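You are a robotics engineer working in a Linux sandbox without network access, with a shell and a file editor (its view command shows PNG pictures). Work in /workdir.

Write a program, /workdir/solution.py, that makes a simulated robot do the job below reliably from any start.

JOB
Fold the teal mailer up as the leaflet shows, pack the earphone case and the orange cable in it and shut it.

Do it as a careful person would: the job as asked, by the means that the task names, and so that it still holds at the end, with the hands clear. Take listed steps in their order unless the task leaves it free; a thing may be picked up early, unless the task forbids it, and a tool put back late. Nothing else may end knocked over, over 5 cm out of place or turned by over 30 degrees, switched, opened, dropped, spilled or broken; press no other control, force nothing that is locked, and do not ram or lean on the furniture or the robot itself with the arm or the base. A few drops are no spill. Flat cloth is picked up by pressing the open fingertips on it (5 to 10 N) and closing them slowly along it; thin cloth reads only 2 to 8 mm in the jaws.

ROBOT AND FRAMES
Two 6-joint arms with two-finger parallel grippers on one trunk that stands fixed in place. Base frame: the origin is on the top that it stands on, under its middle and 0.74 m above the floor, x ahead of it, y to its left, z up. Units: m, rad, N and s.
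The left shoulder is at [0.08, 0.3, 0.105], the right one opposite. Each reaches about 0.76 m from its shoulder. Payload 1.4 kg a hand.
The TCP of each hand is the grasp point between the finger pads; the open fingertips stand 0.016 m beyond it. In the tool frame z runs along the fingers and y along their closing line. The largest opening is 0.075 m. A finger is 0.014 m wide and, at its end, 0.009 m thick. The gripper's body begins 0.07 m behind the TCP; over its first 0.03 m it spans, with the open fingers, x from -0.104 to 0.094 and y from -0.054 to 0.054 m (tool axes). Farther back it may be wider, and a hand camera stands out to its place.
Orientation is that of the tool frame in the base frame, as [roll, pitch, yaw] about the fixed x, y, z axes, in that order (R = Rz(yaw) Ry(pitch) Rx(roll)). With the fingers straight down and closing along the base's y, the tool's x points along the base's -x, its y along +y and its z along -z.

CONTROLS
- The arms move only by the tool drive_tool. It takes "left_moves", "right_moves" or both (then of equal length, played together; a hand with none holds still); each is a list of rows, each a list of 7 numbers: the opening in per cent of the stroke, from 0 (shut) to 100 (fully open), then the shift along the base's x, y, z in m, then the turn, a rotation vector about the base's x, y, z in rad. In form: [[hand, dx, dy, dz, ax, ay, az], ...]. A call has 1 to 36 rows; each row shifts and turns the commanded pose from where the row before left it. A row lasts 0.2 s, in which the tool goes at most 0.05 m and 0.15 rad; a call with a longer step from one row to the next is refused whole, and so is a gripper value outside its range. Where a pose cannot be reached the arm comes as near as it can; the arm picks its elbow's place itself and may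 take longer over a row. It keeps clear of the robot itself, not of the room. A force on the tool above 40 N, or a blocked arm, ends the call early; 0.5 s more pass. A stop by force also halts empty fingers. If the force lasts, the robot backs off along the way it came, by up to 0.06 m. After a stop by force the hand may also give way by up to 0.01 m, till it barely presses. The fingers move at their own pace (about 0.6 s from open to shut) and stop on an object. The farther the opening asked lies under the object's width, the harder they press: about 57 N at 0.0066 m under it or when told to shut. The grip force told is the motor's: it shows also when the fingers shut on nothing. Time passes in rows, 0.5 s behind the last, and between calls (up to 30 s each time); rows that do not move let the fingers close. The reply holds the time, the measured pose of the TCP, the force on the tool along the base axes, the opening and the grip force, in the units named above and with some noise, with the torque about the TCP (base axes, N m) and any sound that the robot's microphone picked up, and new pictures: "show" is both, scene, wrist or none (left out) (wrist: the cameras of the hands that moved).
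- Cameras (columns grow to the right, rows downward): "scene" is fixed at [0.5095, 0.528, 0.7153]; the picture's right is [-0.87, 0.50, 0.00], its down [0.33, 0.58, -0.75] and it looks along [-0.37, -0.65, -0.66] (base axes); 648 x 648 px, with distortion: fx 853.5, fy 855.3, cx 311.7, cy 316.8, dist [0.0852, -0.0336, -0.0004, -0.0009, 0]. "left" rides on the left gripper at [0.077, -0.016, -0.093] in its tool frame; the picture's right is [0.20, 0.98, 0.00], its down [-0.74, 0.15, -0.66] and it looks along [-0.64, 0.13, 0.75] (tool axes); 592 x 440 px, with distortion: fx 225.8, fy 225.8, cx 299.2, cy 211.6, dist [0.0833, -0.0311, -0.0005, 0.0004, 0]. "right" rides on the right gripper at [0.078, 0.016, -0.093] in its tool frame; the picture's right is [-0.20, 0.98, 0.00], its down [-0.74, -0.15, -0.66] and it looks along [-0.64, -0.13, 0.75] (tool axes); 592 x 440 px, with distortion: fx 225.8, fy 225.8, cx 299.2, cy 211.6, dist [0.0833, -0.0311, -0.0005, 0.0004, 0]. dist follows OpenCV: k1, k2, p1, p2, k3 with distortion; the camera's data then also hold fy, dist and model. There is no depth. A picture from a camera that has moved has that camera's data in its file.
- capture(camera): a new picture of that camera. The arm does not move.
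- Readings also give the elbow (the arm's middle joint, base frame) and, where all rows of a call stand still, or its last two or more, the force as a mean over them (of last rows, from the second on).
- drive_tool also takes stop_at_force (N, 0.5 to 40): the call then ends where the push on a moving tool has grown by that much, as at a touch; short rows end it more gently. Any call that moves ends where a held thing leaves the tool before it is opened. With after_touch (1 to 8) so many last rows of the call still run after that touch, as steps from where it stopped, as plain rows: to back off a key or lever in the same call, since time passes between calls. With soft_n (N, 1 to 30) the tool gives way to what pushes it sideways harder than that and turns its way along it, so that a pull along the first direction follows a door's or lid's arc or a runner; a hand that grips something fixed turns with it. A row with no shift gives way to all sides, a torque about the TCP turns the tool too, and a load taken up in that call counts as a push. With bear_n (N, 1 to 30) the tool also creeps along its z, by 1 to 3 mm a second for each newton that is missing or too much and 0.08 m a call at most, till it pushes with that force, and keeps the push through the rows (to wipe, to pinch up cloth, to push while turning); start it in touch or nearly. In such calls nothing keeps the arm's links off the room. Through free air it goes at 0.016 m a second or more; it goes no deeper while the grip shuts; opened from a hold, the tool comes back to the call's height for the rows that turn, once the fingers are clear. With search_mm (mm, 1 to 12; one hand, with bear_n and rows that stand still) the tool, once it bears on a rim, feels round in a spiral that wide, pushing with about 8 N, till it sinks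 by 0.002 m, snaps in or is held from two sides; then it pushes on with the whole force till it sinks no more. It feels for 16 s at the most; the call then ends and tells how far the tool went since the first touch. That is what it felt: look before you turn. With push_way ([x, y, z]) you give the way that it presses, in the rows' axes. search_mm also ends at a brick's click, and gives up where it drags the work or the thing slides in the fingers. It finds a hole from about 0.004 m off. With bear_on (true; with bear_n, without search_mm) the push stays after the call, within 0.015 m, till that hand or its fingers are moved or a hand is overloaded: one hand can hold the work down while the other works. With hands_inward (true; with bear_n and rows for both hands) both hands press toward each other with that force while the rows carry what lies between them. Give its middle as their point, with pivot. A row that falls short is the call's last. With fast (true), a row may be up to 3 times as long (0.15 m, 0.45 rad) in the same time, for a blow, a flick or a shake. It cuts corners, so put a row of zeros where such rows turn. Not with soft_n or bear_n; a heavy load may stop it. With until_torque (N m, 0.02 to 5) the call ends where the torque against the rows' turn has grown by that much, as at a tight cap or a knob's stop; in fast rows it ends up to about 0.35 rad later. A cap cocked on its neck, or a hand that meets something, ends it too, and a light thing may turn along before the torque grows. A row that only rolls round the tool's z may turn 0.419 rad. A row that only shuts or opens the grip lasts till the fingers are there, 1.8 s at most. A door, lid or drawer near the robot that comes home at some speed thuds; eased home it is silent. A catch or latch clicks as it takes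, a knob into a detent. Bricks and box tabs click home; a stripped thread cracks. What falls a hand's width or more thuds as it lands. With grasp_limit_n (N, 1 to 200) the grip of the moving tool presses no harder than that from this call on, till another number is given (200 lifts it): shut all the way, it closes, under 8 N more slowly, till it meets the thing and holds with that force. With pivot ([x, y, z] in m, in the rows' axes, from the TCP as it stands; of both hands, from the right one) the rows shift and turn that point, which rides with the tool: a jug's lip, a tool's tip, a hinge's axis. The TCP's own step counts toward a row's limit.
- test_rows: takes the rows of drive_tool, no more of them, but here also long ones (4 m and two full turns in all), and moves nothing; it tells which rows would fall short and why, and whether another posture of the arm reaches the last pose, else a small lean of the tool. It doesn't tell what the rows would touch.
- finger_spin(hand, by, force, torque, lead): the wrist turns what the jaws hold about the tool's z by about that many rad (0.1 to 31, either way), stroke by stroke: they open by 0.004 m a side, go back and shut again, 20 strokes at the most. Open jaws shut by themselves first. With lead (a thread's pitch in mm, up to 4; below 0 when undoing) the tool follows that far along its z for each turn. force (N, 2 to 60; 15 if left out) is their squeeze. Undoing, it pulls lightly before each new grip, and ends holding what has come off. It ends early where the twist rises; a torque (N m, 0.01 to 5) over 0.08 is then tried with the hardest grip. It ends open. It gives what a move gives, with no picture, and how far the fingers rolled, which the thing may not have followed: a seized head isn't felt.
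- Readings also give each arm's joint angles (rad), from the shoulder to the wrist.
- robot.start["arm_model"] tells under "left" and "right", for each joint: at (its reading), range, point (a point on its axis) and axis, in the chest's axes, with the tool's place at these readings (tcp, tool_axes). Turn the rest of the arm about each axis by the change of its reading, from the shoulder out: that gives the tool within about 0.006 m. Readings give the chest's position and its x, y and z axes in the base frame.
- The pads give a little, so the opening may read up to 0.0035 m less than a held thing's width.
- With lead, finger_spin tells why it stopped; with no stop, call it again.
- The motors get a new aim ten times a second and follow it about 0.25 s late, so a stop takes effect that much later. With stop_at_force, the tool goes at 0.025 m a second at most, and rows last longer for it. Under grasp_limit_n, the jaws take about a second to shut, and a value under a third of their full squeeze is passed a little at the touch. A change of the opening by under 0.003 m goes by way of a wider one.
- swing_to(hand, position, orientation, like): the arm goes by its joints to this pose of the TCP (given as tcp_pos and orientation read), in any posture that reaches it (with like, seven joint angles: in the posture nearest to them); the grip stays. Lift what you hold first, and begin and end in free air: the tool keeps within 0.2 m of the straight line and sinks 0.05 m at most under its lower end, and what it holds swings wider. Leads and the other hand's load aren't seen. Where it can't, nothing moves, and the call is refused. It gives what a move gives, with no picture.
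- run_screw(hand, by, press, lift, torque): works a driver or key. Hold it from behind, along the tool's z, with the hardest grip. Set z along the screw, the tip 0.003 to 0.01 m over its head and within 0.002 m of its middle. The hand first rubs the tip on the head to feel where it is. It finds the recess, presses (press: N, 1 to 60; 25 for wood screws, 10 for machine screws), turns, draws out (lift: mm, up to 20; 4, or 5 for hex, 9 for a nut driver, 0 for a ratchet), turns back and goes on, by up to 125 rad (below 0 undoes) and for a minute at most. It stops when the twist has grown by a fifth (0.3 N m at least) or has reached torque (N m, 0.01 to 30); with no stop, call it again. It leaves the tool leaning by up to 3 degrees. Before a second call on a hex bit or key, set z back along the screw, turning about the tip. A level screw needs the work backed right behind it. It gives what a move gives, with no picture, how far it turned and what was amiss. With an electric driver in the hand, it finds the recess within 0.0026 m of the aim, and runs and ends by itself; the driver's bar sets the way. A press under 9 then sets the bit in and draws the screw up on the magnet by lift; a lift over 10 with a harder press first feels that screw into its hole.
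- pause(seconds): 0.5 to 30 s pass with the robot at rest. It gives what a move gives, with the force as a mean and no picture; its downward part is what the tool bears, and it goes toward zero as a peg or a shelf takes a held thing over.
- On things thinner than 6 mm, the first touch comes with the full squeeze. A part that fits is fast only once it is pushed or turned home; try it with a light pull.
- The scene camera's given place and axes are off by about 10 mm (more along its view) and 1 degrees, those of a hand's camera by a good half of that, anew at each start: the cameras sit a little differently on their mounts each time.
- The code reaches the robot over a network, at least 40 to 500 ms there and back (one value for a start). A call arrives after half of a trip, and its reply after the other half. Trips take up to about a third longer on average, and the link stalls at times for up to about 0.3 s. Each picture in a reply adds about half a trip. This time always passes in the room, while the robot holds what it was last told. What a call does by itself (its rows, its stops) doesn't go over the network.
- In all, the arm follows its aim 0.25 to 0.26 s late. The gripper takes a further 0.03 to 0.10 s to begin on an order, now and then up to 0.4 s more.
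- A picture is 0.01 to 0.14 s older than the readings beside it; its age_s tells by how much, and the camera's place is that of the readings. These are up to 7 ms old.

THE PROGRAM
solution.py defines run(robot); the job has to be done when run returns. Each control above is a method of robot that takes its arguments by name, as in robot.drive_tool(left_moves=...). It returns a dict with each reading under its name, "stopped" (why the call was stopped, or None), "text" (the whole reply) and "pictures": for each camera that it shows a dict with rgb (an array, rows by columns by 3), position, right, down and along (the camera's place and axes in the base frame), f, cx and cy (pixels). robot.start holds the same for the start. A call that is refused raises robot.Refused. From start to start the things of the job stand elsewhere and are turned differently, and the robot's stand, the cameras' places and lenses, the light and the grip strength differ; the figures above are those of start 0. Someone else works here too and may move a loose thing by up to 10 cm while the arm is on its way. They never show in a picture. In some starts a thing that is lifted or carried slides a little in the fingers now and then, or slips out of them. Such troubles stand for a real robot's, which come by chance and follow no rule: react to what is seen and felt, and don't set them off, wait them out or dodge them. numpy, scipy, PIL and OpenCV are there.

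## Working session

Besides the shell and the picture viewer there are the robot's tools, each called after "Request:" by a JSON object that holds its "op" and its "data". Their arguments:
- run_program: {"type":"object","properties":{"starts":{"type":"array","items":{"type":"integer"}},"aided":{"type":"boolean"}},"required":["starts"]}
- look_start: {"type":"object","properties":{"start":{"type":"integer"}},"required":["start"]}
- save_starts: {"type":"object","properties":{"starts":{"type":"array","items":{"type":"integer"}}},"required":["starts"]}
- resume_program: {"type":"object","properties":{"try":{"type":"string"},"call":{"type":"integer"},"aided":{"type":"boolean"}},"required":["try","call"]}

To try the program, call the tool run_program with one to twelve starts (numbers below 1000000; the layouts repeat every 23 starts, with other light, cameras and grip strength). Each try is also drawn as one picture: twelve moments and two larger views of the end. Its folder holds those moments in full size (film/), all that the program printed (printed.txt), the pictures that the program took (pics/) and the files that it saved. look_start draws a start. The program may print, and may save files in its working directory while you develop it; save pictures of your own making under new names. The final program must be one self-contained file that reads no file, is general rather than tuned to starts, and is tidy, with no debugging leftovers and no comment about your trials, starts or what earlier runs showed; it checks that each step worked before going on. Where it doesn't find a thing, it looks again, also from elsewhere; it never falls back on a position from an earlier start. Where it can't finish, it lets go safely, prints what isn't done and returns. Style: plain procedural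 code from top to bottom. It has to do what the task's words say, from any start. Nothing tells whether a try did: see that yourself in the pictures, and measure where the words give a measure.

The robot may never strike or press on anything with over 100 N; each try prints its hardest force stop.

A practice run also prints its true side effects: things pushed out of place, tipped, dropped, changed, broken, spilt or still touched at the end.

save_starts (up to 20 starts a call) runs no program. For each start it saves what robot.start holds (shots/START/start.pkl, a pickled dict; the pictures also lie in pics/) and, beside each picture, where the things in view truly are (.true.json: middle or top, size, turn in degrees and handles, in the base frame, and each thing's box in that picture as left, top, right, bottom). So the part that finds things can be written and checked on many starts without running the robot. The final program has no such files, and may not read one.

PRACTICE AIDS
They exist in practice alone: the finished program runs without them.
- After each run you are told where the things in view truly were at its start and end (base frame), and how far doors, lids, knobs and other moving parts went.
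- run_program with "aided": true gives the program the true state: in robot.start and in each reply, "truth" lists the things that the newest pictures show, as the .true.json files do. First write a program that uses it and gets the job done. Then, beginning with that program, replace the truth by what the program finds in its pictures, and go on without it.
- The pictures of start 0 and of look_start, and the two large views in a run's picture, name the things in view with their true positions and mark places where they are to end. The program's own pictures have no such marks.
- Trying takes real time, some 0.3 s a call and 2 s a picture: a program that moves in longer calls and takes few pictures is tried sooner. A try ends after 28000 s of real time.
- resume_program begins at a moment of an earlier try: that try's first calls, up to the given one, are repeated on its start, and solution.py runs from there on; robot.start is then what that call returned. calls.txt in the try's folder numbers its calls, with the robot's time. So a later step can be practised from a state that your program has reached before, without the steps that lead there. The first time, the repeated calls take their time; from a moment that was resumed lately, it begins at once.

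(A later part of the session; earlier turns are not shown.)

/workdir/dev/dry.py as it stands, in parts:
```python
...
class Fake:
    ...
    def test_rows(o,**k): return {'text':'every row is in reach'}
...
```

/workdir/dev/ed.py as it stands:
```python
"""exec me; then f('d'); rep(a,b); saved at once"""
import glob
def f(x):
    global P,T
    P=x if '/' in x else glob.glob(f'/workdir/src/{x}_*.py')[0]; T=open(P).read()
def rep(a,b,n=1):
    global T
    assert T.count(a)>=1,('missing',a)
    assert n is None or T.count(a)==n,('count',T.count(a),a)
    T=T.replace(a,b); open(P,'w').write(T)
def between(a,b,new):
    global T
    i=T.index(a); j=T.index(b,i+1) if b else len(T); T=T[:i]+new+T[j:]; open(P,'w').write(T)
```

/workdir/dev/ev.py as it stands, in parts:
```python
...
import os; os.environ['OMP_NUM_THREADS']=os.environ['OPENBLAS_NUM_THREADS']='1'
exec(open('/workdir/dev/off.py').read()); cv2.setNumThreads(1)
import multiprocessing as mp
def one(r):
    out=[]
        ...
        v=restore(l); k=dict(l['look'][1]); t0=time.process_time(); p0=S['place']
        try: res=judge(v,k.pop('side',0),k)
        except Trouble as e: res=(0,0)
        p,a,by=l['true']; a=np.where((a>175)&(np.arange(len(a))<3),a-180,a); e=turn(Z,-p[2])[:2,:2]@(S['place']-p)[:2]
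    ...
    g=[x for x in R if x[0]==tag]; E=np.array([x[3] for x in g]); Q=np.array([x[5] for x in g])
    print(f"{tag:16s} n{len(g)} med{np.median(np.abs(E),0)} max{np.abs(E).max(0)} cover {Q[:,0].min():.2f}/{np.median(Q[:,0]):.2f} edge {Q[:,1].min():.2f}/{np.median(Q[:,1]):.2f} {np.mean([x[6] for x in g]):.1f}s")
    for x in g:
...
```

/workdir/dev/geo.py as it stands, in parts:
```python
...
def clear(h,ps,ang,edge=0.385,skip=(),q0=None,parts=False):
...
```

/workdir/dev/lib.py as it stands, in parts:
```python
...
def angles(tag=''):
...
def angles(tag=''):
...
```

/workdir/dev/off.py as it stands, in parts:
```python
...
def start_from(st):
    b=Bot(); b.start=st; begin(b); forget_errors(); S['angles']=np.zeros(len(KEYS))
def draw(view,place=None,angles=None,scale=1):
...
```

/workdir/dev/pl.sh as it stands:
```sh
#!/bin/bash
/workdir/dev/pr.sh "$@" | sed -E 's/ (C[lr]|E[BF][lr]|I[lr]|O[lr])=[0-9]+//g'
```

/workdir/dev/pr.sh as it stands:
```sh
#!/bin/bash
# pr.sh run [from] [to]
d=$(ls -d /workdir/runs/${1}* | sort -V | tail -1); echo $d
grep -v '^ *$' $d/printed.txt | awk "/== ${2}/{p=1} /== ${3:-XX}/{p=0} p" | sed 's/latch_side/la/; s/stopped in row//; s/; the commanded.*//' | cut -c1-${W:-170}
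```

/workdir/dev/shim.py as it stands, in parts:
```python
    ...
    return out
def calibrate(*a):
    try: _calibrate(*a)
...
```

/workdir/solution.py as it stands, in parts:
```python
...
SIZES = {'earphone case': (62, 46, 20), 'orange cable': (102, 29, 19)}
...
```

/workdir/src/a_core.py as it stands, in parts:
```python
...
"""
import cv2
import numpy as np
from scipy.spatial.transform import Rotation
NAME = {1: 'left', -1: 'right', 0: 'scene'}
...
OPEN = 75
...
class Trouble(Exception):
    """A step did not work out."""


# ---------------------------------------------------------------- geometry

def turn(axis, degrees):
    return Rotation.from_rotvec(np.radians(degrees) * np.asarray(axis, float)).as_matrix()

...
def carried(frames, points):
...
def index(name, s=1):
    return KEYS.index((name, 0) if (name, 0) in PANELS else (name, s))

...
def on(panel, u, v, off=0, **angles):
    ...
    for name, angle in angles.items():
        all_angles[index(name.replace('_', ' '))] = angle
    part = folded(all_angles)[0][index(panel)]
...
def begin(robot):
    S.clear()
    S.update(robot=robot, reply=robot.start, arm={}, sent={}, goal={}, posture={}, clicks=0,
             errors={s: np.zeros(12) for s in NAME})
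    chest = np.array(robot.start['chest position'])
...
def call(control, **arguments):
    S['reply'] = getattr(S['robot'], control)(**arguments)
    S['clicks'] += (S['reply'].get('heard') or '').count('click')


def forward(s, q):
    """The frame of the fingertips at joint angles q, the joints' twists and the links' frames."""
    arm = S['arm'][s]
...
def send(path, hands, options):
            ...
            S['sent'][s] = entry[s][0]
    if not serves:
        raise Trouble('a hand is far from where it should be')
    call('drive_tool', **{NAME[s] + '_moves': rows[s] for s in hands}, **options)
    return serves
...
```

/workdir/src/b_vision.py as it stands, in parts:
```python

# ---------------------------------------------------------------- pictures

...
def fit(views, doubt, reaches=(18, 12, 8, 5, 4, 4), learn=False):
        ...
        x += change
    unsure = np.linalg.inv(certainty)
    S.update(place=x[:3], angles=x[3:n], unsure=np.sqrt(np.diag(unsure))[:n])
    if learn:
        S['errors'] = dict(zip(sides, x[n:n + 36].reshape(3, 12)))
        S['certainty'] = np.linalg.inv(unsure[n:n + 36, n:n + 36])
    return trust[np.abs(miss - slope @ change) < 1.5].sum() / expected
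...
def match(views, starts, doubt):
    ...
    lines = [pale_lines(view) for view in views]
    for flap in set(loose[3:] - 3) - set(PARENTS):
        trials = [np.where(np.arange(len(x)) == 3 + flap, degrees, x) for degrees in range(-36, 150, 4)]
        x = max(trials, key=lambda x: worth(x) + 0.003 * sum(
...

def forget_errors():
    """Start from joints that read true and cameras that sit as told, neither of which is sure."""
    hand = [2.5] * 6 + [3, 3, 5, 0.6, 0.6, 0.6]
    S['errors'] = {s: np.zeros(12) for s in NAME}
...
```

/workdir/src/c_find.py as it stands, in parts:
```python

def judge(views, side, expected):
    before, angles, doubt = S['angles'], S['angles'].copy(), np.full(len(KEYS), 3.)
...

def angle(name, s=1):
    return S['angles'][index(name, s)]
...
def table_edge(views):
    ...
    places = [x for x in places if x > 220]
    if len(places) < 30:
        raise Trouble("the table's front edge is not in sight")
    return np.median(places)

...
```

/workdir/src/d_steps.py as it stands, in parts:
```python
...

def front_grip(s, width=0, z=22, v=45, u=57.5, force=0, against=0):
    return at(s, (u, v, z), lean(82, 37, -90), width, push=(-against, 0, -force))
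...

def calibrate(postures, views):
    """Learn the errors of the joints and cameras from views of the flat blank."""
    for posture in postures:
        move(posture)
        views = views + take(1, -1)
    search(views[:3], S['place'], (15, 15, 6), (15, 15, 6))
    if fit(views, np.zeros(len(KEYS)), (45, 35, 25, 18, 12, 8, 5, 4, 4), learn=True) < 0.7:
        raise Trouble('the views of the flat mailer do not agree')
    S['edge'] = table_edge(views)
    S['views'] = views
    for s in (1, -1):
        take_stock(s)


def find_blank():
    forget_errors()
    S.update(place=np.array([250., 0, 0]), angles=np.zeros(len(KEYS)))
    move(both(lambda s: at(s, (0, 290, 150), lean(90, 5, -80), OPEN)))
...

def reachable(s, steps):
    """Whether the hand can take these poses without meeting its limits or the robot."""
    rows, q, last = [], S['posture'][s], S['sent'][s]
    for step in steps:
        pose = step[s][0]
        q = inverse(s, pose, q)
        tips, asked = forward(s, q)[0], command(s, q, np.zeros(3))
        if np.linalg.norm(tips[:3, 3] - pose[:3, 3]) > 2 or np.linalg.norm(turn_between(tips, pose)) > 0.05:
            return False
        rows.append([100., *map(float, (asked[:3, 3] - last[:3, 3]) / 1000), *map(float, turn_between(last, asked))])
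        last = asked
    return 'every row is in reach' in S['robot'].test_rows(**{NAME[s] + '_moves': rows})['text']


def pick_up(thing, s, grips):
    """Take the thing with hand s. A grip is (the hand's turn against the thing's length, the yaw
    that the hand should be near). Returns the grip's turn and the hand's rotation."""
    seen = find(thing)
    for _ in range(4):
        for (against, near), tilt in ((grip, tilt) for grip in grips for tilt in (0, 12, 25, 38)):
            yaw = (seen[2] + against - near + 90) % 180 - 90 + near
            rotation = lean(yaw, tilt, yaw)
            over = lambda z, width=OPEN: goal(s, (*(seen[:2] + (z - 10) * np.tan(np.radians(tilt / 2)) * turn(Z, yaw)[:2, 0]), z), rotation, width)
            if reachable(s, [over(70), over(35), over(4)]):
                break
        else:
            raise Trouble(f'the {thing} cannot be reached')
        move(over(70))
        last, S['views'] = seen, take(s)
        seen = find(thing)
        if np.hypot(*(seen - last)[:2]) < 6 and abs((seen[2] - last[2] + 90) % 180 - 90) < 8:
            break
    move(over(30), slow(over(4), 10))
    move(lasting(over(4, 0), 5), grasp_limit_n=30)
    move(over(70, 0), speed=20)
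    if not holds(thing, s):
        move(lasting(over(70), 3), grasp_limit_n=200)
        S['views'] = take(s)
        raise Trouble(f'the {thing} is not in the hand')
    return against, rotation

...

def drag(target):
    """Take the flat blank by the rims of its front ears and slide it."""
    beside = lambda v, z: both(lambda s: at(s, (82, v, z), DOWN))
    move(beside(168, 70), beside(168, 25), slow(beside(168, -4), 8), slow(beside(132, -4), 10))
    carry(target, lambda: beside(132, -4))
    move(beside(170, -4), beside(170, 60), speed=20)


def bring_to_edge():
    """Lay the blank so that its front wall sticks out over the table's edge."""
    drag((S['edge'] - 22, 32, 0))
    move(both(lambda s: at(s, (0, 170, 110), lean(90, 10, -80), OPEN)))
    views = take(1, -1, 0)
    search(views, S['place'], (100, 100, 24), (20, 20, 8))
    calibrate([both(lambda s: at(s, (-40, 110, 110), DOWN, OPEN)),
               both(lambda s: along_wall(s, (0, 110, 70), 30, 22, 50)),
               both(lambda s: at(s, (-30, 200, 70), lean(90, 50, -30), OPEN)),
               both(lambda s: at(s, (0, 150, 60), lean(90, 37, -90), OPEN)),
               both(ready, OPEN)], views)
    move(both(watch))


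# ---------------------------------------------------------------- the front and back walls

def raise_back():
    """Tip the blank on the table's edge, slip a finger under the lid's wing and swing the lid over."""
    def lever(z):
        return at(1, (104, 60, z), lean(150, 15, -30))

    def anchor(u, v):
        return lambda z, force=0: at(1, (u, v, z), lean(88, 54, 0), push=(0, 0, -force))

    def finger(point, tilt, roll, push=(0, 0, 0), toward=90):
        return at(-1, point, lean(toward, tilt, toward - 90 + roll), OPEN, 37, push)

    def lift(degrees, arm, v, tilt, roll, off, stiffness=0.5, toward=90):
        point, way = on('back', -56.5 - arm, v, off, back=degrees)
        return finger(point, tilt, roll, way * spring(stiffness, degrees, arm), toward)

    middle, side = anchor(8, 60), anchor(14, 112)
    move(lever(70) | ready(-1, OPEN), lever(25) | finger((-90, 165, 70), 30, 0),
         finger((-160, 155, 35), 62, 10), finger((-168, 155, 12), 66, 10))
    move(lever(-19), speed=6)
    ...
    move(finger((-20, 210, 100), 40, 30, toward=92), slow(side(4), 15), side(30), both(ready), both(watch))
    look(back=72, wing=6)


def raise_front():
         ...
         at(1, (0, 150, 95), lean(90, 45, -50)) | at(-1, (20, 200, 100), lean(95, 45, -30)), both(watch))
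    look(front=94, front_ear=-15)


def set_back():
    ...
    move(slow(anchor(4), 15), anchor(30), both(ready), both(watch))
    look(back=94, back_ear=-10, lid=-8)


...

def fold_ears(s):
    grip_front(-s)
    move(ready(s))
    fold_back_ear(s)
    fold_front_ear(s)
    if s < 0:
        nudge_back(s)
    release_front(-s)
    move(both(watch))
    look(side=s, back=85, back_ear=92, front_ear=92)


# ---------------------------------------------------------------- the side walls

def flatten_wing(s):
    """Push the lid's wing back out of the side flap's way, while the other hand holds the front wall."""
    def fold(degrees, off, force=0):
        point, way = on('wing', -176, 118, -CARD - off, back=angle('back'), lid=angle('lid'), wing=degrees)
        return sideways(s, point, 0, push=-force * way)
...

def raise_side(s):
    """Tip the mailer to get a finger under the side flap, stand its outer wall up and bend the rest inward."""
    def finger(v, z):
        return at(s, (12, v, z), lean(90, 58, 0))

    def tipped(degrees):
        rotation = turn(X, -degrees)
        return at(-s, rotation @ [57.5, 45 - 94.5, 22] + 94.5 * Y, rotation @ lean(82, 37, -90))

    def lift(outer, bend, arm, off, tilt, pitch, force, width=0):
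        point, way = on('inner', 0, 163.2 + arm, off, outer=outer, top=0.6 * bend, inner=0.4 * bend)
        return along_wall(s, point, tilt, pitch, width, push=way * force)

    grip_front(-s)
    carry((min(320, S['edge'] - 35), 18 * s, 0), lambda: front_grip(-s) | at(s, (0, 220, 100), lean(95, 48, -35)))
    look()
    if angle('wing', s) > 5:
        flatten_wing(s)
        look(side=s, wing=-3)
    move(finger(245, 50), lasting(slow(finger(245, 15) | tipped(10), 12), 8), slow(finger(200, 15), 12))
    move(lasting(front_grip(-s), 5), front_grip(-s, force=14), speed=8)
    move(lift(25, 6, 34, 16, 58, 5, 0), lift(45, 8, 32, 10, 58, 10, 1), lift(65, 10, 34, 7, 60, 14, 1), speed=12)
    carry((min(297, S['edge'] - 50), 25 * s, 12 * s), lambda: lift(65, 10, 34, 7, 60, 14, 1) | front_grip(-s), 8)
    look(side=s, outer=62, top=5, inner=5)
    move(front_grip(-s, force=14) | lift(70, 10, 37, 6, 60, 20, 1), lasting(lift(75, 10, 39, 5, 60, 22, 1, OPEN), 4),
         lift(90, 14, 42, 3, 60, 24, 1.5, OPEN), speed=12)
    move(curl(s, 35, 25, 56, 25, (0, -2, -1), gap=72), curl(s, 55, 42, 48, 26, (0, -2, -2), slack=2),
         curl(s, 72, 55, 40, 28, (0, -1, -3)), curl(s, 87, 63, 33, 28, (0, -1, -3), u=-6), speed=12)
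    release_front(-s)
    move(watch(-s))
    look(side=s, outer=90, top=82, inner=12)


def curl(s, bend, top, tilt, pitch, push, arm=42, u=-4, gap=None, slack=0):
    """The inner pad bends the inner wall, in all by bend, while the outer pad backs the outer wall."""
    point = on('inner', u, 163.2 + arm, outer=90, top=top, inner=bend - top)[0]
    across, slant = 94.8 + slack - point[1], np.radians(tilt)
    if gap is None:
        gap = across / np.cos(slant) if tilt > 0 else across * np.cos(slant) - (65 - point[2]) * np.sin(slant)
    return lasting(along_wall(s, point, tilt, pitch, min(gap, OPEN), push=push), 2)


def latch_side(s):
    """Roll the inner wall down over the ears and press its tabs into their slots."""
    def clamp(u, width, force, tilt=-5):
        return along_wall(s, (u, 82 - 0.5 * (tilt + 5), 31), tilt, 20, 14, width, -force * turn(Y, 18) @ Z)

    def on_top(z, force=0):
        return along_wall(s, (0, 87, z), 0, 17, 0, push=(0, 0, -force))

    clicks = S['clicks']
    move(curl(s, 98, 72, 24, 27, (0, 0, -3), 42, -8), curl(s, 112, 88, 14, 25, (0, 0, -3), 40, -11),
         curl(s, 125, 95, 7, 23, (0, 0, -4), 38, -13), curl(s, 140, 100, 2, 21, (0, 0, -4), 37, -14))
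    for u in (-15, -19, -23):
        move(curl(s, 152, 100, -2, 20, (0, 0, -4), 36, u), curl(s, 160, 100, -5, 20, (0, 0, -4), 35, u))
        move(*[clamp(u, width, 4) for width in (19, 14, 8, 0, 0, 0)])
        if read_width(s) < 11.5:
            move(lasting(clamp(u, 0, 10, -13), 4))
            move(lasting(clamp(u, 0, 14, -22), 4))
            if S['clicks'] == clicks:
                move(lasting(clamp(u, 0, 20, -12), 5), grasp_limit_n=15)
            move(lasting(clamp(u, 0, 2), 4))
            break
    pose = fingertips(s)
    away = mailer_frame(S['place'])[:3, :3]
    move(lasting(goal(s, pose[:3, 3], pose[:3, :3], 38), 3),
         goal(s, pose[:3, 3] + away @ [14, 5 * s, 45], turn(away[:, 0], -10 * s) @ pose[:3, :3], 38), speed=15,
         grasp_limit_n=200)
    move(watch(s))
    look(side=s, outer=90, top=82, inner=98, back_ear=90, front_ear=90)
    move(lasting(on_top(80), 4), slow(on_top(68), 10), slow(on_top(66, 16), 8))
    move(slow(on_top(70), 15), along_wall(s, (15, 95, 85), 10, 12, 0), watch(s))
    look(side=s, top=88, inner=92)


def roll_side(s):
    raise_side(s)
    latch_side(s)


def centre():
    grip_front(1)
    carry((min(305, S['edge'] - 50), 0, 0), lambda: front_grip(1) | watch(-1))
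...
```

```bash
cd /workdir; cat > /tmp/e.py <<'E'
exec(open('/workdir/dev/ed.py').read())
f('a')
rep('''    """A step did not work out."""
''','''    """A step did not work out."""


def require(condition, otherwise):
    if not condition:
        raise Trouble(otherwise)
''')
rep('''    S['reply'] = getattr(S['robot'], control)(**arguments)
''','''    try:
        S['reply'] = getattr(S['robot'], control)(**arguments)
    except S['robot'].Refused as refusal:
        S['sent'] = {s: read_tcp(s) for s in (1, -1)}
        raise Trouble(f'the robot refused: {refusal}') from None
''')
rep('''    if not serves:
        raise Trouble('a hand is far from where it should be')
''','''    require(serves, 'a hand is far from where it should be')
''')
rep('''posture={}, clicks=0,
''','''posture={}, clicks=0, latched=set(),
''')
f('b')
rep("range(-36, 150, 4)","range(-84, 150, 4)")
rep("    unsure = np.linalg.inv(certainty)\n    S.update(place=x[:3], angles=x[3:n], unsure=np.sqrt(np.diag(unsure))[:n])\n","    S.update(place=x[:3], angles=x[3:n])\n")
rep("np.linalg.inv(unsure[n:n + 36, n:n + 36])","np.linalg.inv(np.linalg.inv(certainty)[n:n + 36, n:n + 36])")
f('c')
between('def judge(','def angle(','''def judge(views, starts, doubt):
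    """Fit the mailer to the views; returns how well they agree with it then, up to 1."""
    covered = match(views, starts, doubt)
    return min(covered, fit(views, doubt, (12, 8, 5, 4, 4)))


def survey(views):
    """Seek the mailer all round its last place, with every crease in doubt that is not latched."""
    doubt = np.array([1. if s in S['latched'] and name != 'wing' else 15 for name, s in KEYS])
    doubt[0] = 0
    last = np.r_[S['place'], S['angles']]
    search(views, S['place'], (110, 110, 30), (10, 10, 6))
    require(judge(views, [last, np.r_[S['place'], S['angles']]], doubt) > 0.45, 'the mailer is not seen lying as it should')


def interpret(views, side, expected):
    before = np.r_[S['place'], S['angles']]
    doubt = np.array([15. if name == 'wing' else 3 for name, _ in KEYS])
    doubt[0] = 0
    for name, degrees in expected.items():
        for s in [side] if side else [1, -1]:
            S['angles'][index(name, s)], doubt[index(name, s)] = degrees, 15
    after = np.r_[S['place'], S['angles']]
    if judge(views, [after, (before + after) / 2, before] if expected else [after], doubt) < 0.62:
        S.update(place=after[:3], angles=after[3:])
        survey(views)


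def look(side=0, **expected):
    """Look at the mailer from where the hands are. The creases named have been worked on and
    should stand at about these angles."""
    S['views'] = take(1, -1, 0)
    interpret(S['views'], side, expected)


''')
f('a')
rep('''    return KEYS.index((name, 0) if (name, 0) in PANELS else (name, s))''','''    return KEYS.index((name, 0) if (name, 0) in PANELS else (name.replace('_', ' '), s))''')
rep("all_angles[index(name.replace('_', ' '))]","all_angles[index(name)]")
f('/workdir/dev/ev.py')
rep("try: res=judge(v,k.pop('side',0),k)\n        except Trouble as e: res=(0,0)","""Q.clear(); S.setdefault('latched',set()); sd=k.pop('side',0)
        try: survey(v) if os.environ.get('SV') else interpret(v,sd,k)
        except Trouble as e: pass
        res=(Q[0],Q[-1])""")
rep("def one(r):","""Q=[]; _j=judge
def judge(*a): Q.append(_j(*a)); return Q[-1]
def one(r):""")
rep("cover {Q","first {Q"); rep("edge {Q","last {Q")
E
python3 /tmp/e.py; A=12 python3 dev/ev.py 077,078,079,08 2>&1 | cut -c1-150 | grep -v "083/3"
```

```text
raise_back:32    n11 med[0.5 0.5 0.3] max[0.9 1.2 0.6] first 0.91/0.92 last 0.91/0.92 0.9s
raise_front:20   n11 med[0.5 0.4 0.3] max[1.  1.  0.7] first 0.87/0.90 last 0.87/0.90 1.4s
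set_back:20      n11 med[0.5 0.2 0.3] max[1.3 0.5 0.9] first 0.86/0.89 last 0.86/0.89 1.5s
fold_ears:9      n22 med[0.4 0.3 0.3] max[0.9 1.2 0.8] first 0.83/0.89 last 0.83/0.89 1.4s
raise_side:15    n23 med[0.6 0.8 0.3] max[1.7 2.7 1. ] first 0.63/0.87 last 0.63/0.87 0.7s
      077/9 23 [1.7 2.7 0.4] EFl=-34 Il=-22 Ol=-17 | 0.63 0.63 prior 11 tilt4
raise_side:20    n22 med[0.9 0.6 0.2] max[1.9 3.7 1.3] first 0.70/0.84 last 0.70/0.84 1.3s
      077/3 24 [ 1.1 -3.7  1.1] EBl=12 | 0.71 0.71 prior 5 tilt1
      077/9 24 [0.6 1.3 0.2] Cr=13 EFl=16 Ir=-9 | 0.70 0.70 prior 24 tilt1
raise_side:27    n22 med[0.4 0.4 0.3] max[1.6 1.4 1. ] first 0.54/0.88 last 0.76/0.88 1.6s
      077/3 25 [-0.6 -0.5 -0.1] Wr=-35 | 0.76 0.76 prior 7 
      077/9 18 [ 0.9 -0.1  0.5] Il=21 | 0.89 0.89 prior 1 
      077/9 25 [ 0.8 -0.5 -0.2] Cl=-39 EFr=-8 Il=41 | 0.54 0.81 prior 2 
      078/1 22 [ 0.2 -0.2  1. ] Ir=21 | 0.85 0.85 prior 2 
      078/3 18 [ 0.2 -0.  -0.1] Il=21 | 0.89 0.89 prior 1 
      078/3 23 [-0.3  0.1  0.4] Ir=-13 | 0.81 0.81 prior 2 
      078/9 18 [ 0.5  0.1 -0.2] Il=25 | 0.89 0.89 prior 3 
      079/3 4 [0.2 0.  0.2] Ir=15 | 0.78 0.78 prior 8 
latch_side:23    n6 med[1.2 0.5 0.3] max[1.9 1.8 1. ] first 0.76/0.83 last 0.76/0.83 1.8s
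      077/16 28 [-0.8 -0.3  0.1] Cr=27 EBr=20 EFr=-9 Ir=55 Or=26 | 0.77 0.77 prior 15 
      077/3 28 [ 1.7 -1.1  0.3] Cr=23 EFr=13 Ir=-54 | 0.81 0.81 prior 15 
      077/9 21 [ 1.6 -0.2  0.2] Cl=16 Ol=20 | 0.84 0.84 prior 11 
      077/9 28 [1.9 1.8 0.9] Cr=20 EFl=17 EFr=19 Or=18 | 0.76 0.76 prior 12 
latch_side:27    n24 med[0.8 0.5 0.4] max[1.8 1.4 1. ] first 0.67/0.85 last 0.67/0.85 1.6s
      077/16 22 [ 0.4 -0.1 -0.2] Cl=-19 | 0.88 0.88 prior 0 
      077/16 29 [ 0.2 -0.3 -0.4] Cr=28 Ir=-30 | 0.86 0.86 prior 0 
      077/3 22 [ 0.5 -0.7  0.9] Cl=-20 | 0.87 0.87 prior 0 
      077/3 29 [ 0.8 -1.1  1. ] Cr=57 EBr=-9 EFr=-9 Ir=19 | 0.67 0.67 prior 22 
      077/9 22 [1.7 1.1 0.8] Cl=22 Il=50 | 0.81 0.81 prior 1 
      078/1 18 [-0.6 -1.3  0.6] EBl=-12 Il=-12 Wr=-77 | 0.78 0.78 prior 27 
      078/12 19 [ 0.8 -0.1 -0.5] Cl=9 EBl=-14 EFl=-10 Il=-9 | 0.80 0.80 prior 24 
      078/12 24 [ 0.5 -0.8 -0.1] Cr=34 EFr=-9 Ir=-64 Or=20 | 0.87 0.87 prior 20 
      078/15 18 [-0.8  0.7  0. ] EFl=-13 Il=-10 | 0.90 0.90 prior 20 
      078/15 23 [-1.8 -0.7 -0.1] EFr=-14 Or=-8 | 0.88 0.88 prior 21 tilt1
      078/16 19 [-0.4 -0.9  0.7] EBl=-13 EFl=-13 Il=-15 | 0.78 0.78 prior 25 
      078/16 24 [-0.2 -0.9 -0.4] EFr=-13 Ir=-11 | 0.84 0.84 prior 25 
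      078/20 19 [-0.   0.2 -0.2] EBl=-9 EFl=-12 Il=-15 | 0.92 0.92 prior 23 
      078/3 19 [ 1.5 -0.3 -0.2] Cl=10 EBl=-13 Il=-8 Ol=-8 | 0.77 0.77 prior 24 
      078/9 19 [ 1.2  0.5 -0.6] Cl=10 EFl=-13 Il=-28 | 0.83 0.83 prior 24 
centre:5         n12 med[0.7 0.6 0.4] max[1.7 1.5 0.7] first 0.83/0.85 last 0.83/0.85 0.6s
latch_side:30    n18 med[0.8 0.5 0.3] max[1.9 1.1 0.6] first 0.76/0.87 last 0.76/0.87 1.1s
      078/12 25 [ 0.3 -0.3 -0.3] Cr=52 EFr=-9 Ir=26 | 0.76 0.76 prior 1 
      078/16 20 [ 0.1 -0.9  0.6] Il=-15 | 0.89 0.89 prior 0 
      078/20 25 [ 1.  -0.  -0.5] Cr=-14 | 0.89 0.89 prior 0 
      078/9 20 [ 1.1  0.7 -0.6] Cl=-8 Il=-18 | 0.88 0.88 prior 0 
      079/3 1 [-0.  -0.2 -0.3] Cl=-12 | 0.86 0.86 prior 0 
pack:17          n2 med[0.7 1.1 0.4] max[1.  1.2 0.7] first 0.80/0.84 last 0.80/0.84 0.7s
pack:18          n4 med[0.3 0.6 0.6] max[0.4 0.9 0.7] first 0.70/0.78 last 0.70/0.78 0.5s
fold_wings:2     n2 med[1.1 1.7 0.6] max[1.4 2.1 0.6] first 0.71/0.74 last 0.71/0.74 0.5s
fold_wings:7     n2 med[2.  2.7 0.2] max[2.  2.8 0.3] first 0.66/0.74 last 0.66/0.74 0.8s
      079/3 21 [-1.9 -2.5 -0.3] Wr=-184 | 0.66 0.66 prior 27 
      080/3 20 [-2.  -2.8 -0. ] Wr=-18 | 0.81 0.81 prior 6 
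close_lid:3      n2 med[0.4 1.6 0.5] max[0.5 2.1 0.6] first 0.63/0.68 last 0.63/0.68 0.6s
      079/3 22 [ 0.3 -2.1 -0.4] T=-29 Wl=45 Wr=-13 | 0.63 0.63 prior 22 
raise_side:18    n1 med[0.1 1.1 0.2] max[0.1 1.1 0.2] first 0.84/0.84 last 0.84/0.84 0.7s
raise_side:23    n1 med[0.6 0.6 0.3] max[0.6 0.6 0.3] first 0.76/0.76 last 0.76/0.76 1.0s
raise_side:30    n1 med[0.  0.3 0.4] max[0.  0.3 0.4] first 0.82/0.82 last 0.82/0.82 1.2s
shut_lid:19      n1 med[24.2  2.1 59.8] max[24.2  2.1 59.8] first -4.56/-4.56 last -3.20/-3.20 4.7s
      080/3 22 [-24.2   2.1  59.8]  | -4.56 -3.20 prior 36 
hold_lid:3       n3 med[0.9 1.3 0.2] max[1.2 1.3 0.4] first 0.78/0.80 last 0.78/0.80 0.6s
hold_lid:5       n1 med[2.5 2.  0.2] max[2.5 2.  0.2] first 0.75/0.75 last 0.75/0.75 1.0s
      081/3 1 [-2.5 -2.  -0.2] T=53 | 0.75 0.75 prior 4 tilt1
fold_wings:6     n2 med[1.8 2.4 0.3] max[1.8 2.5 0.6] first 0.79/0.79 last 0.79/0.79 0.8s
      081/3 2 [-1.7 -2.5 -0.6] Wr=-15 | 0.79 0.79 prior 5 
take_corner:4    n2 med[9.7 3.2 0.4] max[19.   4.5  0.5] first 0.15/0.47 last 0.41/0.59 2.8s
shut_lid:14      n3 med[7.3 2.6 0.6] max[7.8 3.3 0.7] first 0.28/0.49 last 0.39/0.54 4.5s
shut_lid:18      n5 med[14.8  1.5  0.2] max[17.6  4.   1.1] first 0.35/0.44 last 0.51/0.52 3.6s
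shut_lid:26      n1 med[42.5 17.3  4.8] max[42.5 17.3  4.8] first -3.43/-3.43 last -2.44/-2.44 4.5s
break_tuck:13    n3 med[2.2 2.8 0.2] max[2.6 2.8 0.3] first 0.78/0.78 last 0.78/0.78 1.1s
take_corner:10   n2 med[2.1 2.  0.5] max[2.4 2.2 0.7] first 0.72/0.74 last 0.72/0.74 1.2s
shut_lid:16      n4 med[0.6 1.3 0.2] max[0.7 1.8 0.5] first 0.78/0.80 last 0.78/0.80 1.1s
      085/3 4 [-0.2  1.2 -0.5] T=17 | 0.80 0.80 prior 33 
      085/3 5 [-0.5  1.3  0.2] T=16 Wl=-15 | 0.82 0.82 prior 25 
shut_lid:11      n1 med[1.2 0.7 0.6] max[1.2 0.7 0.6] first 0.84/0.84 last 0.84/0.84 1.1s
```

```bash
cd /workdir; cat > /tmp/e.py <<'E'
exec(open('/workdir/dev/ed.py').read())
f('b')
rep("    for flap in set(loose[3:] - 3) - set(PARENTS):\n","    for flap in set(loose[3:] - 3) - set(PARENTS) - {index('inner', 1), index('inner', -1)}:\n")
f('c')
rep('''    if len(places) < 30:
        raise Trouble("the table's front edge is not in sight")
''','''    require(len(places) > 30, "the table's front edge is not in sight")
''')
f('d')
between('def front_grip(','# ------','''def in_mailer(point):
    return carried(np.linalg.inv(mailer_frame(S['place'])), point)


def front_grip(s, width=0, z=22, v=None, u=57.5, force=0, against=0):
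    return at(s, (u, S['hold'] if v is None else v, z), lean(82, 37, -90), width, push=(-against, 0, -force))


def grip_front(s):
    """Take the front wall in the jaws and see where the mailer has come to lie."""
    S['hold'] = 45
    move(front_grip(s, OPEN, 95, 90), front_grip(s, OPEN, 85), slow(front_grip(s, OPEN), 20),
         *shutting(lambda width: front_grip(s, width)))
    look(front=86)
    u, v, z = in_mailer(fingertips(s)[:3, 3])
    require(read_width(s) > 1.2 and abs(u - 60) < 12 and z < 40, 'the front wall is not in the jaws')
    S['hold'] = s * v


def release_front(s):
    move(slow(front_grip(s), 12), *[front_grip(s, width) for width in (8, 15, 22, 30)],
         front_grip(s, 30, 90), front_grip(s, 30, 100, 130, 40))


def withdraw():
    """Let go, draw the hands back along their fingers and bring them aside."""
    def back(s, far, up):
        pose = poses[s]
        return goal(s, pose[:3, 3] - far * pose[:3, 2] + up * Z, pose[:3, :3], min(OPEN, widths[s] + 25))

    def outward(s):
        u, v, z = in_mailer(fingertips(s)[:3, 3])
        return at(s, (np.clip(u, -60, 40), max(s * v, 210), max(z, 110)), lean(90, 40, -60), min(OPEN, widths[s] + 25))

    for s in (1, -1):
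        take_stock(s)
    poses, widths = {s: fingertips(s) for s in (1, -1)}, {s: read_width(s) for s in (1, -1)}
    busy = [s for s in (1, -1) if np.abs(in_mailer(poses[s][:3, 3])[1]) < 240 or poses[s][2, 3] < 60]
    for s in busy:
        with suppress(Trouble):
            move(lasting(back(s, 0, 0), 4), back(s, 40, 3), back(s, 65, 25), speed=15, grasp_limit_n=200)
    for s in busy:
        with suppress(Trouble):
            move(outward(s), speed=25)
    move(both(aside), speed=25)


''')
between('def calibrate(','def find_blank','''def calibrate(postures, views):
    """Learn the errors of the joints and cameras from views of the flat blank."""
    for posture in postures:
        move(posture)
        views = views + take(1, -1)
    known = {key: S[key] for key in ('errors', 'certainty')}
    search(views[:3], S['place'], (15, 15, 6), (15, 15, 6))
    if fit(views, np.zeros(len(KEYS)), (45, 35, 25, 18, 12, 8, 5, 4, 4), learn=True) < 0.8:
        S.update(known)
        raise Trouble('the views of the flat mailer do not agree')
    S['edge'] = table_edge(views)
    S['views'] = views
    for s in (1, -1):
        take_stock(s)


''')
rep("    forget_errors()\n    S.update(place=np.array([250., 0, 0]), angles=np.zeros(len(KEYS)))\n","    S['place'] = np.array([250., 0, 0])\n")
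between('def reachable(','def drag(','''def reachable(s, steps):
    """Whether the hand can take these poses without meeting its limits or the robot."""
    rows, q, last = [], S['posture'][s], S['sent'][s]
    for step in steps:
        pose = step[s][0]
        q = inverse(s, pose, q)
        tips, asked = forward(s, q)[0], command(s, q, np.zeros(3))
        if np.linalg.norm(tips[:3, 3] - pose[:3, 3]) > 2 or np.linalg.norm(turn_between(tips, pose)) > 0.05:
            return False
        rows.append([100., *map(float, (asked[:3, 3] - last[:3, 3]) / 1000), *map(float, turn_between(last, asked))])
        last = asked
    return 'every row is in reach' in S['robot'].test_rows(**{NAME[s] + '_moves': rows})['text']


def over(s, place, rotation, z, width=OPEN):
    """The hand at height z over a thing, on a way in that leans half as much as the fingers."""
    way = Z - rotation[:, 2]
    return goal(s, np.r_[place[:2], 10] + (z - 10) * way / way[2], rotation, width)


def choose_grip(s, seen, grips):
    """The first of the grips, at the least tilt, that the hand can take with room to spare. A grip
    is (the hand's turn against the thing's length, the yaw that the hand should be near)."""
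    to_base = S['arm'][s]['points'][0, :2] - seen[:2]
    nearer = seen[:2] + 14 * to_base / np.linalg.norm(to_base)
    for against, near in grips:
        yaw = (seen[2] + against - near + 90) % 180 - 90 + near
        for rotation in (lean(yaw, tilt, yaw) for tilt in (0, 12, 25, 38)):
            if reachable(s, [over(s, seen, rotation, z) for z in (70, 35, 4)] + [over(s, nearer, rotation, 2)]):
                return against, rotation
    raise Trouble('no grip is in reach')


def pick_up(thing, s, grips):
    """Take the thing with hand s; returns where it lay, the grip's turn and the hand's rotation."""
    seen = find(thing)
    for _ in range(4):
        against, rotation = choose_grip(s, seen, grips)
        move(over(s, seen, rotation, 70))
        last, S['views'] = seen, take(s)
        seen = find(thing)
        if np.hypot(*(seen - last)[:2]) < 6 and abs((seen[2] - last[2] + 90) % 180 - 90) < 8:
            break
    else:
        raise Trouble(f'the {thing} does not lie still')
    move(over(s, seen, rotation, 30), slow(over(s, seen, rotation, 4), 10))
    move(lasting(over(s, seen, rotation, 4, 0), 5), grasp_limit_n=30)
    move(over(s, seen, rotation, 70, 0), speed=20)
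    check_hold(thing, s)
    return seen, against, rotation


def holds(thing, s):
    return read_width(s) > 0.35 * SIZES[thing][1]


def check_hold(thing, s):
    require(holds(thing, s), f'the {thing} is not in the hand')


def put_down(s, place, rotation):
    move(over(s, place, rotation, 70, 0), over(s, place, rotation, 20, 0), slow(over(s, place, rotation, 3, 0), 8), speed=30)
    move(lasting(over(s, place, rotation, 3), 4), slow(over(s, place, rotation, 70), 20), grasp_limit_n=200)


def park_case():
    """Set the case down where the mailer does not pass and the left hand can take it later."""
    def parked(x, y, yaw, _):
        return y < 0 or (x > 190 and y > 275 and abs(yaw % 180 - 90) < 30)

    if parked(*find('earphone case')):
        return
    _, against, rotation = pick_up('earphone case', 1, [(0, -60), (90, 0)])
    heading = np.degrees(np.arctan2(-rotation[1, 0], -rotation[0, 0]))
    put_down(1, (232, 295), turn(Z, against - 80 - heading) @ rotation)
    S['views'] = take(1)
    require(parked(*find('earphone case')), "the earphone case lies in the mailer's way")


''')
between('def drag(','# ------','''def drag(target):
    """Take the flat blank by the rims of its front ears and slide it."""
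    def beside(v, z):
        return both(lambda s: at(s, (82, v, z), DOWN))

    for _ in range(4):
        last = S['place']
        move(beside(168, 70))
        look()
        if np.abs(S['place'] - last).max() < 10:
            break
    move(beside(168, 25), slow(beside(168, -4), 8), slow(beside(132, -4), 10))
    carry(target, lambda: beside(132, -4))
    move(beside(170, -4), beside(170, 60), speed=20)
    move(both(lambda s: at(s, (0, 170, 110), lean(90, 10, -80), OPEN)))
    look()


def bring_to_edge():
    """Lay the blank so that its front wall sticks out over the table's edge."""
    target = np.array([S['edge'] - 22, 32, 0])
    for _ in range(4):
        if (np.abs(S['place'] - target) < (7, 12, 3)).all():
            return
        drag(target)
    raise Trouble("the mailer does not come to the table's edge")


def calibrate_at_edge():
    bring_to_edge()
    calibrate([both(lambda s: at(s, (-40, 110, 110), DOWN, OPEN)),
               both(lambda s: along_wall(s, (0, 110, 70), 30, 22, 50)),
               both(lambda s: at(s, (-30, 200, 70), lean(90, 50, -30), OPEN)),
               both(lambda s: at(s, (0, 150, 60), lean(90, 37, -90), OPEN)),
               both(ready, OPEN)], S['views'][-3:])
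    move(both(watch))


''')
rep("    middle, side = anchor(8, 60), anchor(14, 112)\n","    middle, side = anchor(8, 60), anchor(14, 112)\n    bring_to_edge()\n")
rep("    look(back=72, wing=6)\n","    look(back=72)\n    require(angle('back') > 55, 'the back wall has not come up')\n")
rep("    look(front=94, front_ear=-15)\n","    look(front=90, front_ear=-20)\n    require(angle('front') > 78, 'the front wall has not come up')\n")
rep("    look(back=94, back_ear=-10, lid=-8)\n","    look(back=95, back_ear=-35, lid=0, front=72)\n    require(angle('back') > 84, 'the back wall does not stand upright')\n")
between('def fold_ears(','# ------','''def fold_ears(s):
    """Fold in the ears of one side that still stand out, while the other hand holds the front wall."""
    ears = [ear for ear in ('back_ear', 'front_ear') if angle(ear, s) < 80]
    grip_front(-s)
    move(ready(s))
    if 'back_ear' in ears:
        fold_back_ear(s)
    if 'front_ear' in ears:
        fold_front_ear(s)
    if s < 0:
        nudge_back(s)
    release_front(-s)
    move(both(watch))
    look(side=s, back=85, back_ear=95, front_ear=95)
    require(min(angle('back_ear', s), angle('front_ear', s)) >= 80, 'an ear still stands out')


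''')
between('def raise_side(','def curl(','''def raise_side(s):
    """Tip the mailer to get a finger under the side flap, stand its outer wall up and bend the rest inward."""
    def finger(v, z):
        return at(s, (12, v, z), lean(90, 58, 0))

    def tipped(degrees):
        rotation = turn(X, -degrees)
        return at(-s, rotation @ [57.5, S['hold'] - 94.5, 22] + 94.5 * Y, rotation @ lean(82, 37, -90))

    def lift(outer, bend, arm, off, tilt, pitch, force, width=0):
        point, way = on('inner', 0, 163.2 + arm, off, outer=outer, top=0.6 * bend, inner=0.4 * bend)
        return along_wall(s, point, tilt, pitch, width, push=way * force)

    carry((min(320, S['edge'] - 35), 18 * s, 0), lambda: front_grip(-s) | at(s, (0, 220, 100), lean(95, 48, -35)))
    look()
    if angle('wing', s) > 5:
        flatten_wing(s)
        look(side=s, wing=-3)
    move(finger(245, 50), lasting(slow(finger(245, 15) | tipped(10), 12), 8), slow(finger(200, 15), 12))
    move(lasting(front_grip(-s), 5), front_grip(-s, force=14), speed=8)
    move(lift(25, 6, 34, 16, 58, 5, 0), lift(45, 8, 32, 10, 58, 10, 1), lift(65, 10, 34, 7, 60, 14, 1), speed=12)
    carry(latching_place(s), lambda: lift(65, 10, 34, 7, 60, 14, 1) | front_grip(-s), 8)
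    look(side=s, outer=62, top=5, inner=5)
    require(angle('outer', s) > 40, 'the side flap has not come up')
    move(front_grip(-s, force=14) | lift(70, 10, 37, 6, 60, 20, 1), lasting(lift(75, 10, 39, 5, 60, 22, 1, OPEN), 4),
         lift(90, 14, 42, 3, 60, 24, 1.5, OPEN), speed=12)
    move(curl(s, 35, 25, 56, 25, (0, -2, -1), gap=72), curl(s, 55, 42, 48, 26, (0, -2, -2), slack=2),
         curl(s, 72, 55, 40, 28, (0, -1, -3)), speed=12)


def gather_side(s):
    """Stand a side wall up again that has sprung half open."""
    def jaws(v, z):
        return along_wall(s, (-4, v, z), 33, 28, OPEN)

    carry(latching_place(s), lambda: front_grip(-s) | jaws(110, 120), 8)
    look()
    move(jaws(92, 86) | front_grip(-s, force=14), jaws(60, 88), jaws(33, 84), speed=12)


def latching_place(s):
    return min(297, S['edge'] - 50), 25 * s, 12 * s


''')
between('def latch_side(',None,'''def latch_side(s):
    """Roll the inner wall down over the ears and squeeze it against the outer one."""
    def clamp(u, width, force, tilt=-5):
        return along_wall(s, (u, 82 - 0.5 * (tilt + 5), 31), tilt, 20, 14, width, -force * turn(Y, 18) @ Z)

    clicks = S['clicks']
    move(curl(s, 87, 63, 33, 28, (0, -1, -3), u=-6), speed=12)
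    release_front(-s)
    move(watch(-s))
    look(side=s, outer=90, top=68, inner=22)
    move(curl(s, 98, 72, 24, 27, (0, 0, -3), 42, -8), curl(s, 112, 88, 14, 25, (0, 0, -3), 40, -11),
         curl(s, 125, 95, 7, 23, (0, 0, -4), 38, -13), curl(s, 140, 100, 2, 21, (0, 0, -4), 37, -14))
    for u in (-15, -19, -23):
        move(curl(s, 152, 100, -2, 20, (0, 0, -4), 36, u), curl(s, 160, 100, -5, 20, (0, 0, -4), 35, u))
        move(*[clamp(u, width, 4) for width in (19, 14, 8, 0, 0, 0)])
        if read_width(s) < 11.5:
            move(lasting(clamp(u, 0, 10, -13), 4))
            move(lasting(clamp(u, 0, 14, -22), 4))
            if S['clicks'] == clicks:
                move(lasting(clamp(u, 0, 20, -12), 5), grasp_limit_n=15)
            move(lasting(clamp(u, 0, 2), 4))
            break
    pose = fingertips(s)
    away = mailer_frame(S['place'])[:3, :3]
    move(lasting(goal(s, pose[:3, 3], pose[:3, :3], 38), 3),
         goal(s, pose[:3, 3] + away @ [14, 5 * s, 45], turn(away[:, 0], -10 * s) @ pose[:3, :3], 38), speed=15,
         grasp_limit_n=200)
    move(watch(s))
    look(side=s, outer=90, top=78, inner=101, back_ear=90, front_ear=90)


def press_side(s, clicked):
    """Press on the side wall's top till its tabs have clicked into their slots."""
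    def on_top(u, z, force=0):
        return along_wall(s, (u, 87, z), 0, 17, 0, push=(0, 0, -force))

    for n, (u, force) in enumerate(((0, 16), (0, 23), (20, 23), (-12, 23))):
        if n and clicked():
            break
        move(lasting(on_top(u, 80), 4), slow(on_top(u, 68), 10), slow(on_top(u, 66, force), 8))
        low = fingertips(s)[2, 3] < 54
        move(slow(on_top(u, 70), 15), on_top(u, 80))
        require(not low, 'the side wall does not stand')
    move(along_wall(s, (15, 95, 85), 10, 12, 0), watch(s))


def roll_side(s):
    clicks = S.setdefault(('clicks before', s), S['clicks'])
    grip_front(-s)
    if angle('outer', s) < 35:
        raise_side(s)
    else:
        gather_side(s)
    latch_side(s)
    press_side(s, lambda: S['clicks'] >= clicks + 2)
    require(S['clicks'] > clicks, "the side wall's tabs have not clicked")
    for name, degrees in (('outer', 90), ('top', 84), ('inner', 95), ('back ear', 90), ('front ear', 90)):
        S['angles'][index(name, s)] = degrees
    S['latched'].add(s)
    look()


def centre():
    grip_front(1)
    carry((min(305, S['edge'] - 50), 0, 0), lambda: front_grip(1) | watch(-1))
    release_front(1)
    move(both(watch))
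    look()
''')
f('a')
rep("import cv2\n","from contextlib import suppress\n\nimport cv2\n")
rep('''    S.update(robot=robot, reply=robot.start, arm={}, sent={}, goal={}, posture={}, clicks=0, latched=set(),
             errors={s: np.zeros(12) for s in NAME})
''','''    hand = [2.5] * 6 + [3, 3, 5, 0.6, 0.6, 0.6]  # how far its joints and its camera's mount may be off
    S.update(robot=robot, reply=robot.start, arm={}, sent={}, goal={}, posture={}, clicks=0, latched=set(),
             place=np.array([250., 0, 0]), angles=np.zeros(len(KEYS)), errors={s: np.zeros(12) for s in NAME},
             certainty=np.diag(np.array(hand + hand + [1] * 6 + [10, 10, 20, 1, 1, 1]) ** -2.))
''')
f('b')
between('\n\ndef forget_errors',None,'')
f('/workdir/dev/off.py')
rep("; forget_errors()","")
E
python3 /tmp/e.py; tail -5 src/b_vision.py; dev/pl.sh 080 case wings | cut -c1-150; dev/pl.sh 078_start1 latchL | head -20
```

```text
        pose, teal = camera(view)[0], evidence(view)
        for i, yaw in enumerate(yaws):
            scores[i] += pick(teal, project(view, pose, shifts[:, None] + spots @ turn(Z, yaw).T)[0]).sum(1)
    i, j = np.unravel_index(scores.argmax(), scores.shape)
    S['place'] = np.array([*shifts[j, :2], yaws[i]], float)
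/workdir/runs/080_start3
== case 237
[238] pack:2 l(-54,280,141) e(2,-2,1) w75 r(-30,-293,138) e(0,4,-2) w75 | 303,6,-3  
   SPOT earphone case [238.3 292.3 102.1   0.9] ('234,288,10', 102)
   SPOT earphone case [238.3 292.3 102.1   0.9] ('234,288,10', 102)
[244] pick_up:13 l(-76,282,72) e(2,-2,2) w75 | 303,6,-3  
   SPOT earphone case [237.5 291.3 102.1   0.9] ('234,288,10', 102)
[247] pick_up:18 l(-78,281,6) e(0,-1,2) w75 | 303,6,-3  
[248] pick_up:19 l(-77,282,6) e(1,0,2) w45 | 303,6,-3  
[249] pick_up:20 l(-79,283,69) e(0,0,-1) w45 | 303,6,-3  
[250] pack:11 l(6,33,90) e(1,1,0) w45 | 303,6,-3  
[251] pack:12 l(14,31,11) e(1,-1,4) w45 | 303,6,-3  
[252] pack:13 l(2,32,87) e(2,1,-3) w53 | 308,7,-4  
   SPOT earphone case [323.   33.   90.    0.9] ('320,36,13', 86)
[255] pack:17 l(14,163,124) e(2,-2,-1) w75 r(16,-166,123) e(-2,0,-2) w75 | 308,7,-4  
[259] LOOK pack:18 308,7,-4 B=84 F=86 Wr=2
== cable 259
[260] pack:2 l(-63,278,140) e(3,-2,0) w75 r(-29,-297,137) e(1,2,-3) w75 | 308,7,-4  
   SPOT orange cable [242.  345.  180.    0.2] None
[265] find:6 l(-63,278,140) e(3,-2,0) w75 r(-29,-297,137) e(1,2,-3) w75 | 308,7,-4  
   SPOT orange cable [241.  345.  180.    0.2] None
[270] find:6 l(-72,410,140) e(2,0,0) w75 r(-21,-429,137) e(0,0,-3) w75 | 308,7,-4  
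   SPOT orange cable [ 203.2 -428.3    9.2    0.6] ('202,-424,9', -169)
   SPOT orange cable [ 203.2 -428.3    9.2    0.6] ('202,-424,9', -169)
[276] pick_up:13 r(-79,-437,68) e(-1,3,-2) w75 | 308,7,-4  
   SPOT orange cable [ 201.1 -427.     8.1    0.6] ('202,-424,9', -169)
[279] pick_up:18 r(-80,-436,4) e(0,3,0) w75 | 308,7,-4  
[280] pick_up:19 r(-82,-436,2) e(-2,3,-2) w19 | 308,7,-4  
[281] pick_up:20 r(-81,-437,65) e(-1,2,-5) w19 | 308,7,-4  
[282] pack:11 r(-1,-13,89) e(1,1,-1) w19 | 308,7,-4  
[283] pack:12 r(-26,-11,14) e(0,3,7) w19 | 308,7,-4  
[284] pack:13 r(-3,-12,86) e(-1,2,-4) w28 | 308,7,-4  
   SPOT orange cable [281.5  -0.7  87.    0.7] ('281,-1,12', -94)
[287] pack:17 l(18,166,129) e(-2,1,4) w75 r(20,-163,123) e(0,2,-2) w75 | 308,7,-4  
[291] LOOK pack:18 308,7,-4 B=84 F=86 Wr=2
/workdir/runs/078_start16
== latchL 164
[165] la:8 l(-3,75,45) e(7,-2,-1) w48 g1 sum202.1 | 299,17,14  B=91
[166] la:9 l(-6,80,34) e(6,-5,-1) w33 g1 sum230.2 | 300,15,15  L=-3
[167] la:11 l(-6,86,31) e(6,-9,0) w23 g1 sum247.4 | 301,13,15  B=89
[168] la:12 l(-5,87,33) e(6,-14,2) w16 g39 sum256.0 | 302,11,16  L=-2
[169] la:20 l(-5,87,33) e(6,-14,2) w16 g39 sum256.1 | 302,11,16  
[170] la:11 l(-7,86,30) e(9,-10,-2) w24 g1 sum249.3 | 302,12,16  B=87
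[171] la:12 l(-6,93,31) e(8,-12,-1) w9 g37 sum270.3 | 300,6,15 
[172] la:15 l(-3,92,29) e(11,-14,-3) w9 g37 sum270.3 | 300,6,15  
[173] la:15 l(11,89,21) e(25,-15,-11) w10 g6 sum269.8 | 300,7,15 tilt7 B=82 F=82
[174] la:20 l(8,92,29) e(12,-10,-3) w8 g51 sum270.4 | 291,7,16 tilt10 
[175] la:11 l(3,90,29) e(14,-6,-3) w24 g0 sum257.0 | 287,8,12 tilt6
[176] la:12 l(3,92,29) e(11,-10,-2) w8 g39 sum270.3 | 288,6,14 tilt6
[177] la:15 l(6,91,26) e(15,-11,-5) w8 g39 sum270.4 | 288,6,14 tilt5 
[178] la:15 l(10,90,22) e(20,-12,-9) w9 g4 sum270.5 | 288,6,13 tilt9
[179] la:20 l(9,92,28) e(11,-10,-4) w8 g56 sum270.5 | 282,5,14 tilt11 
[180] la:21 l(5,92,30) e(7,-7,-1) w10 g10 sum270.5 | 280,7,13 tilt7 
[181] la:24 l(9,106,72) e(-1,0,-3) w38 g0 sum269.1 | 285,1,9  
[182] la:26 l(22,184,126) e(-1,0,1) w75 g0 sum269.1 | 285,1,9  
```

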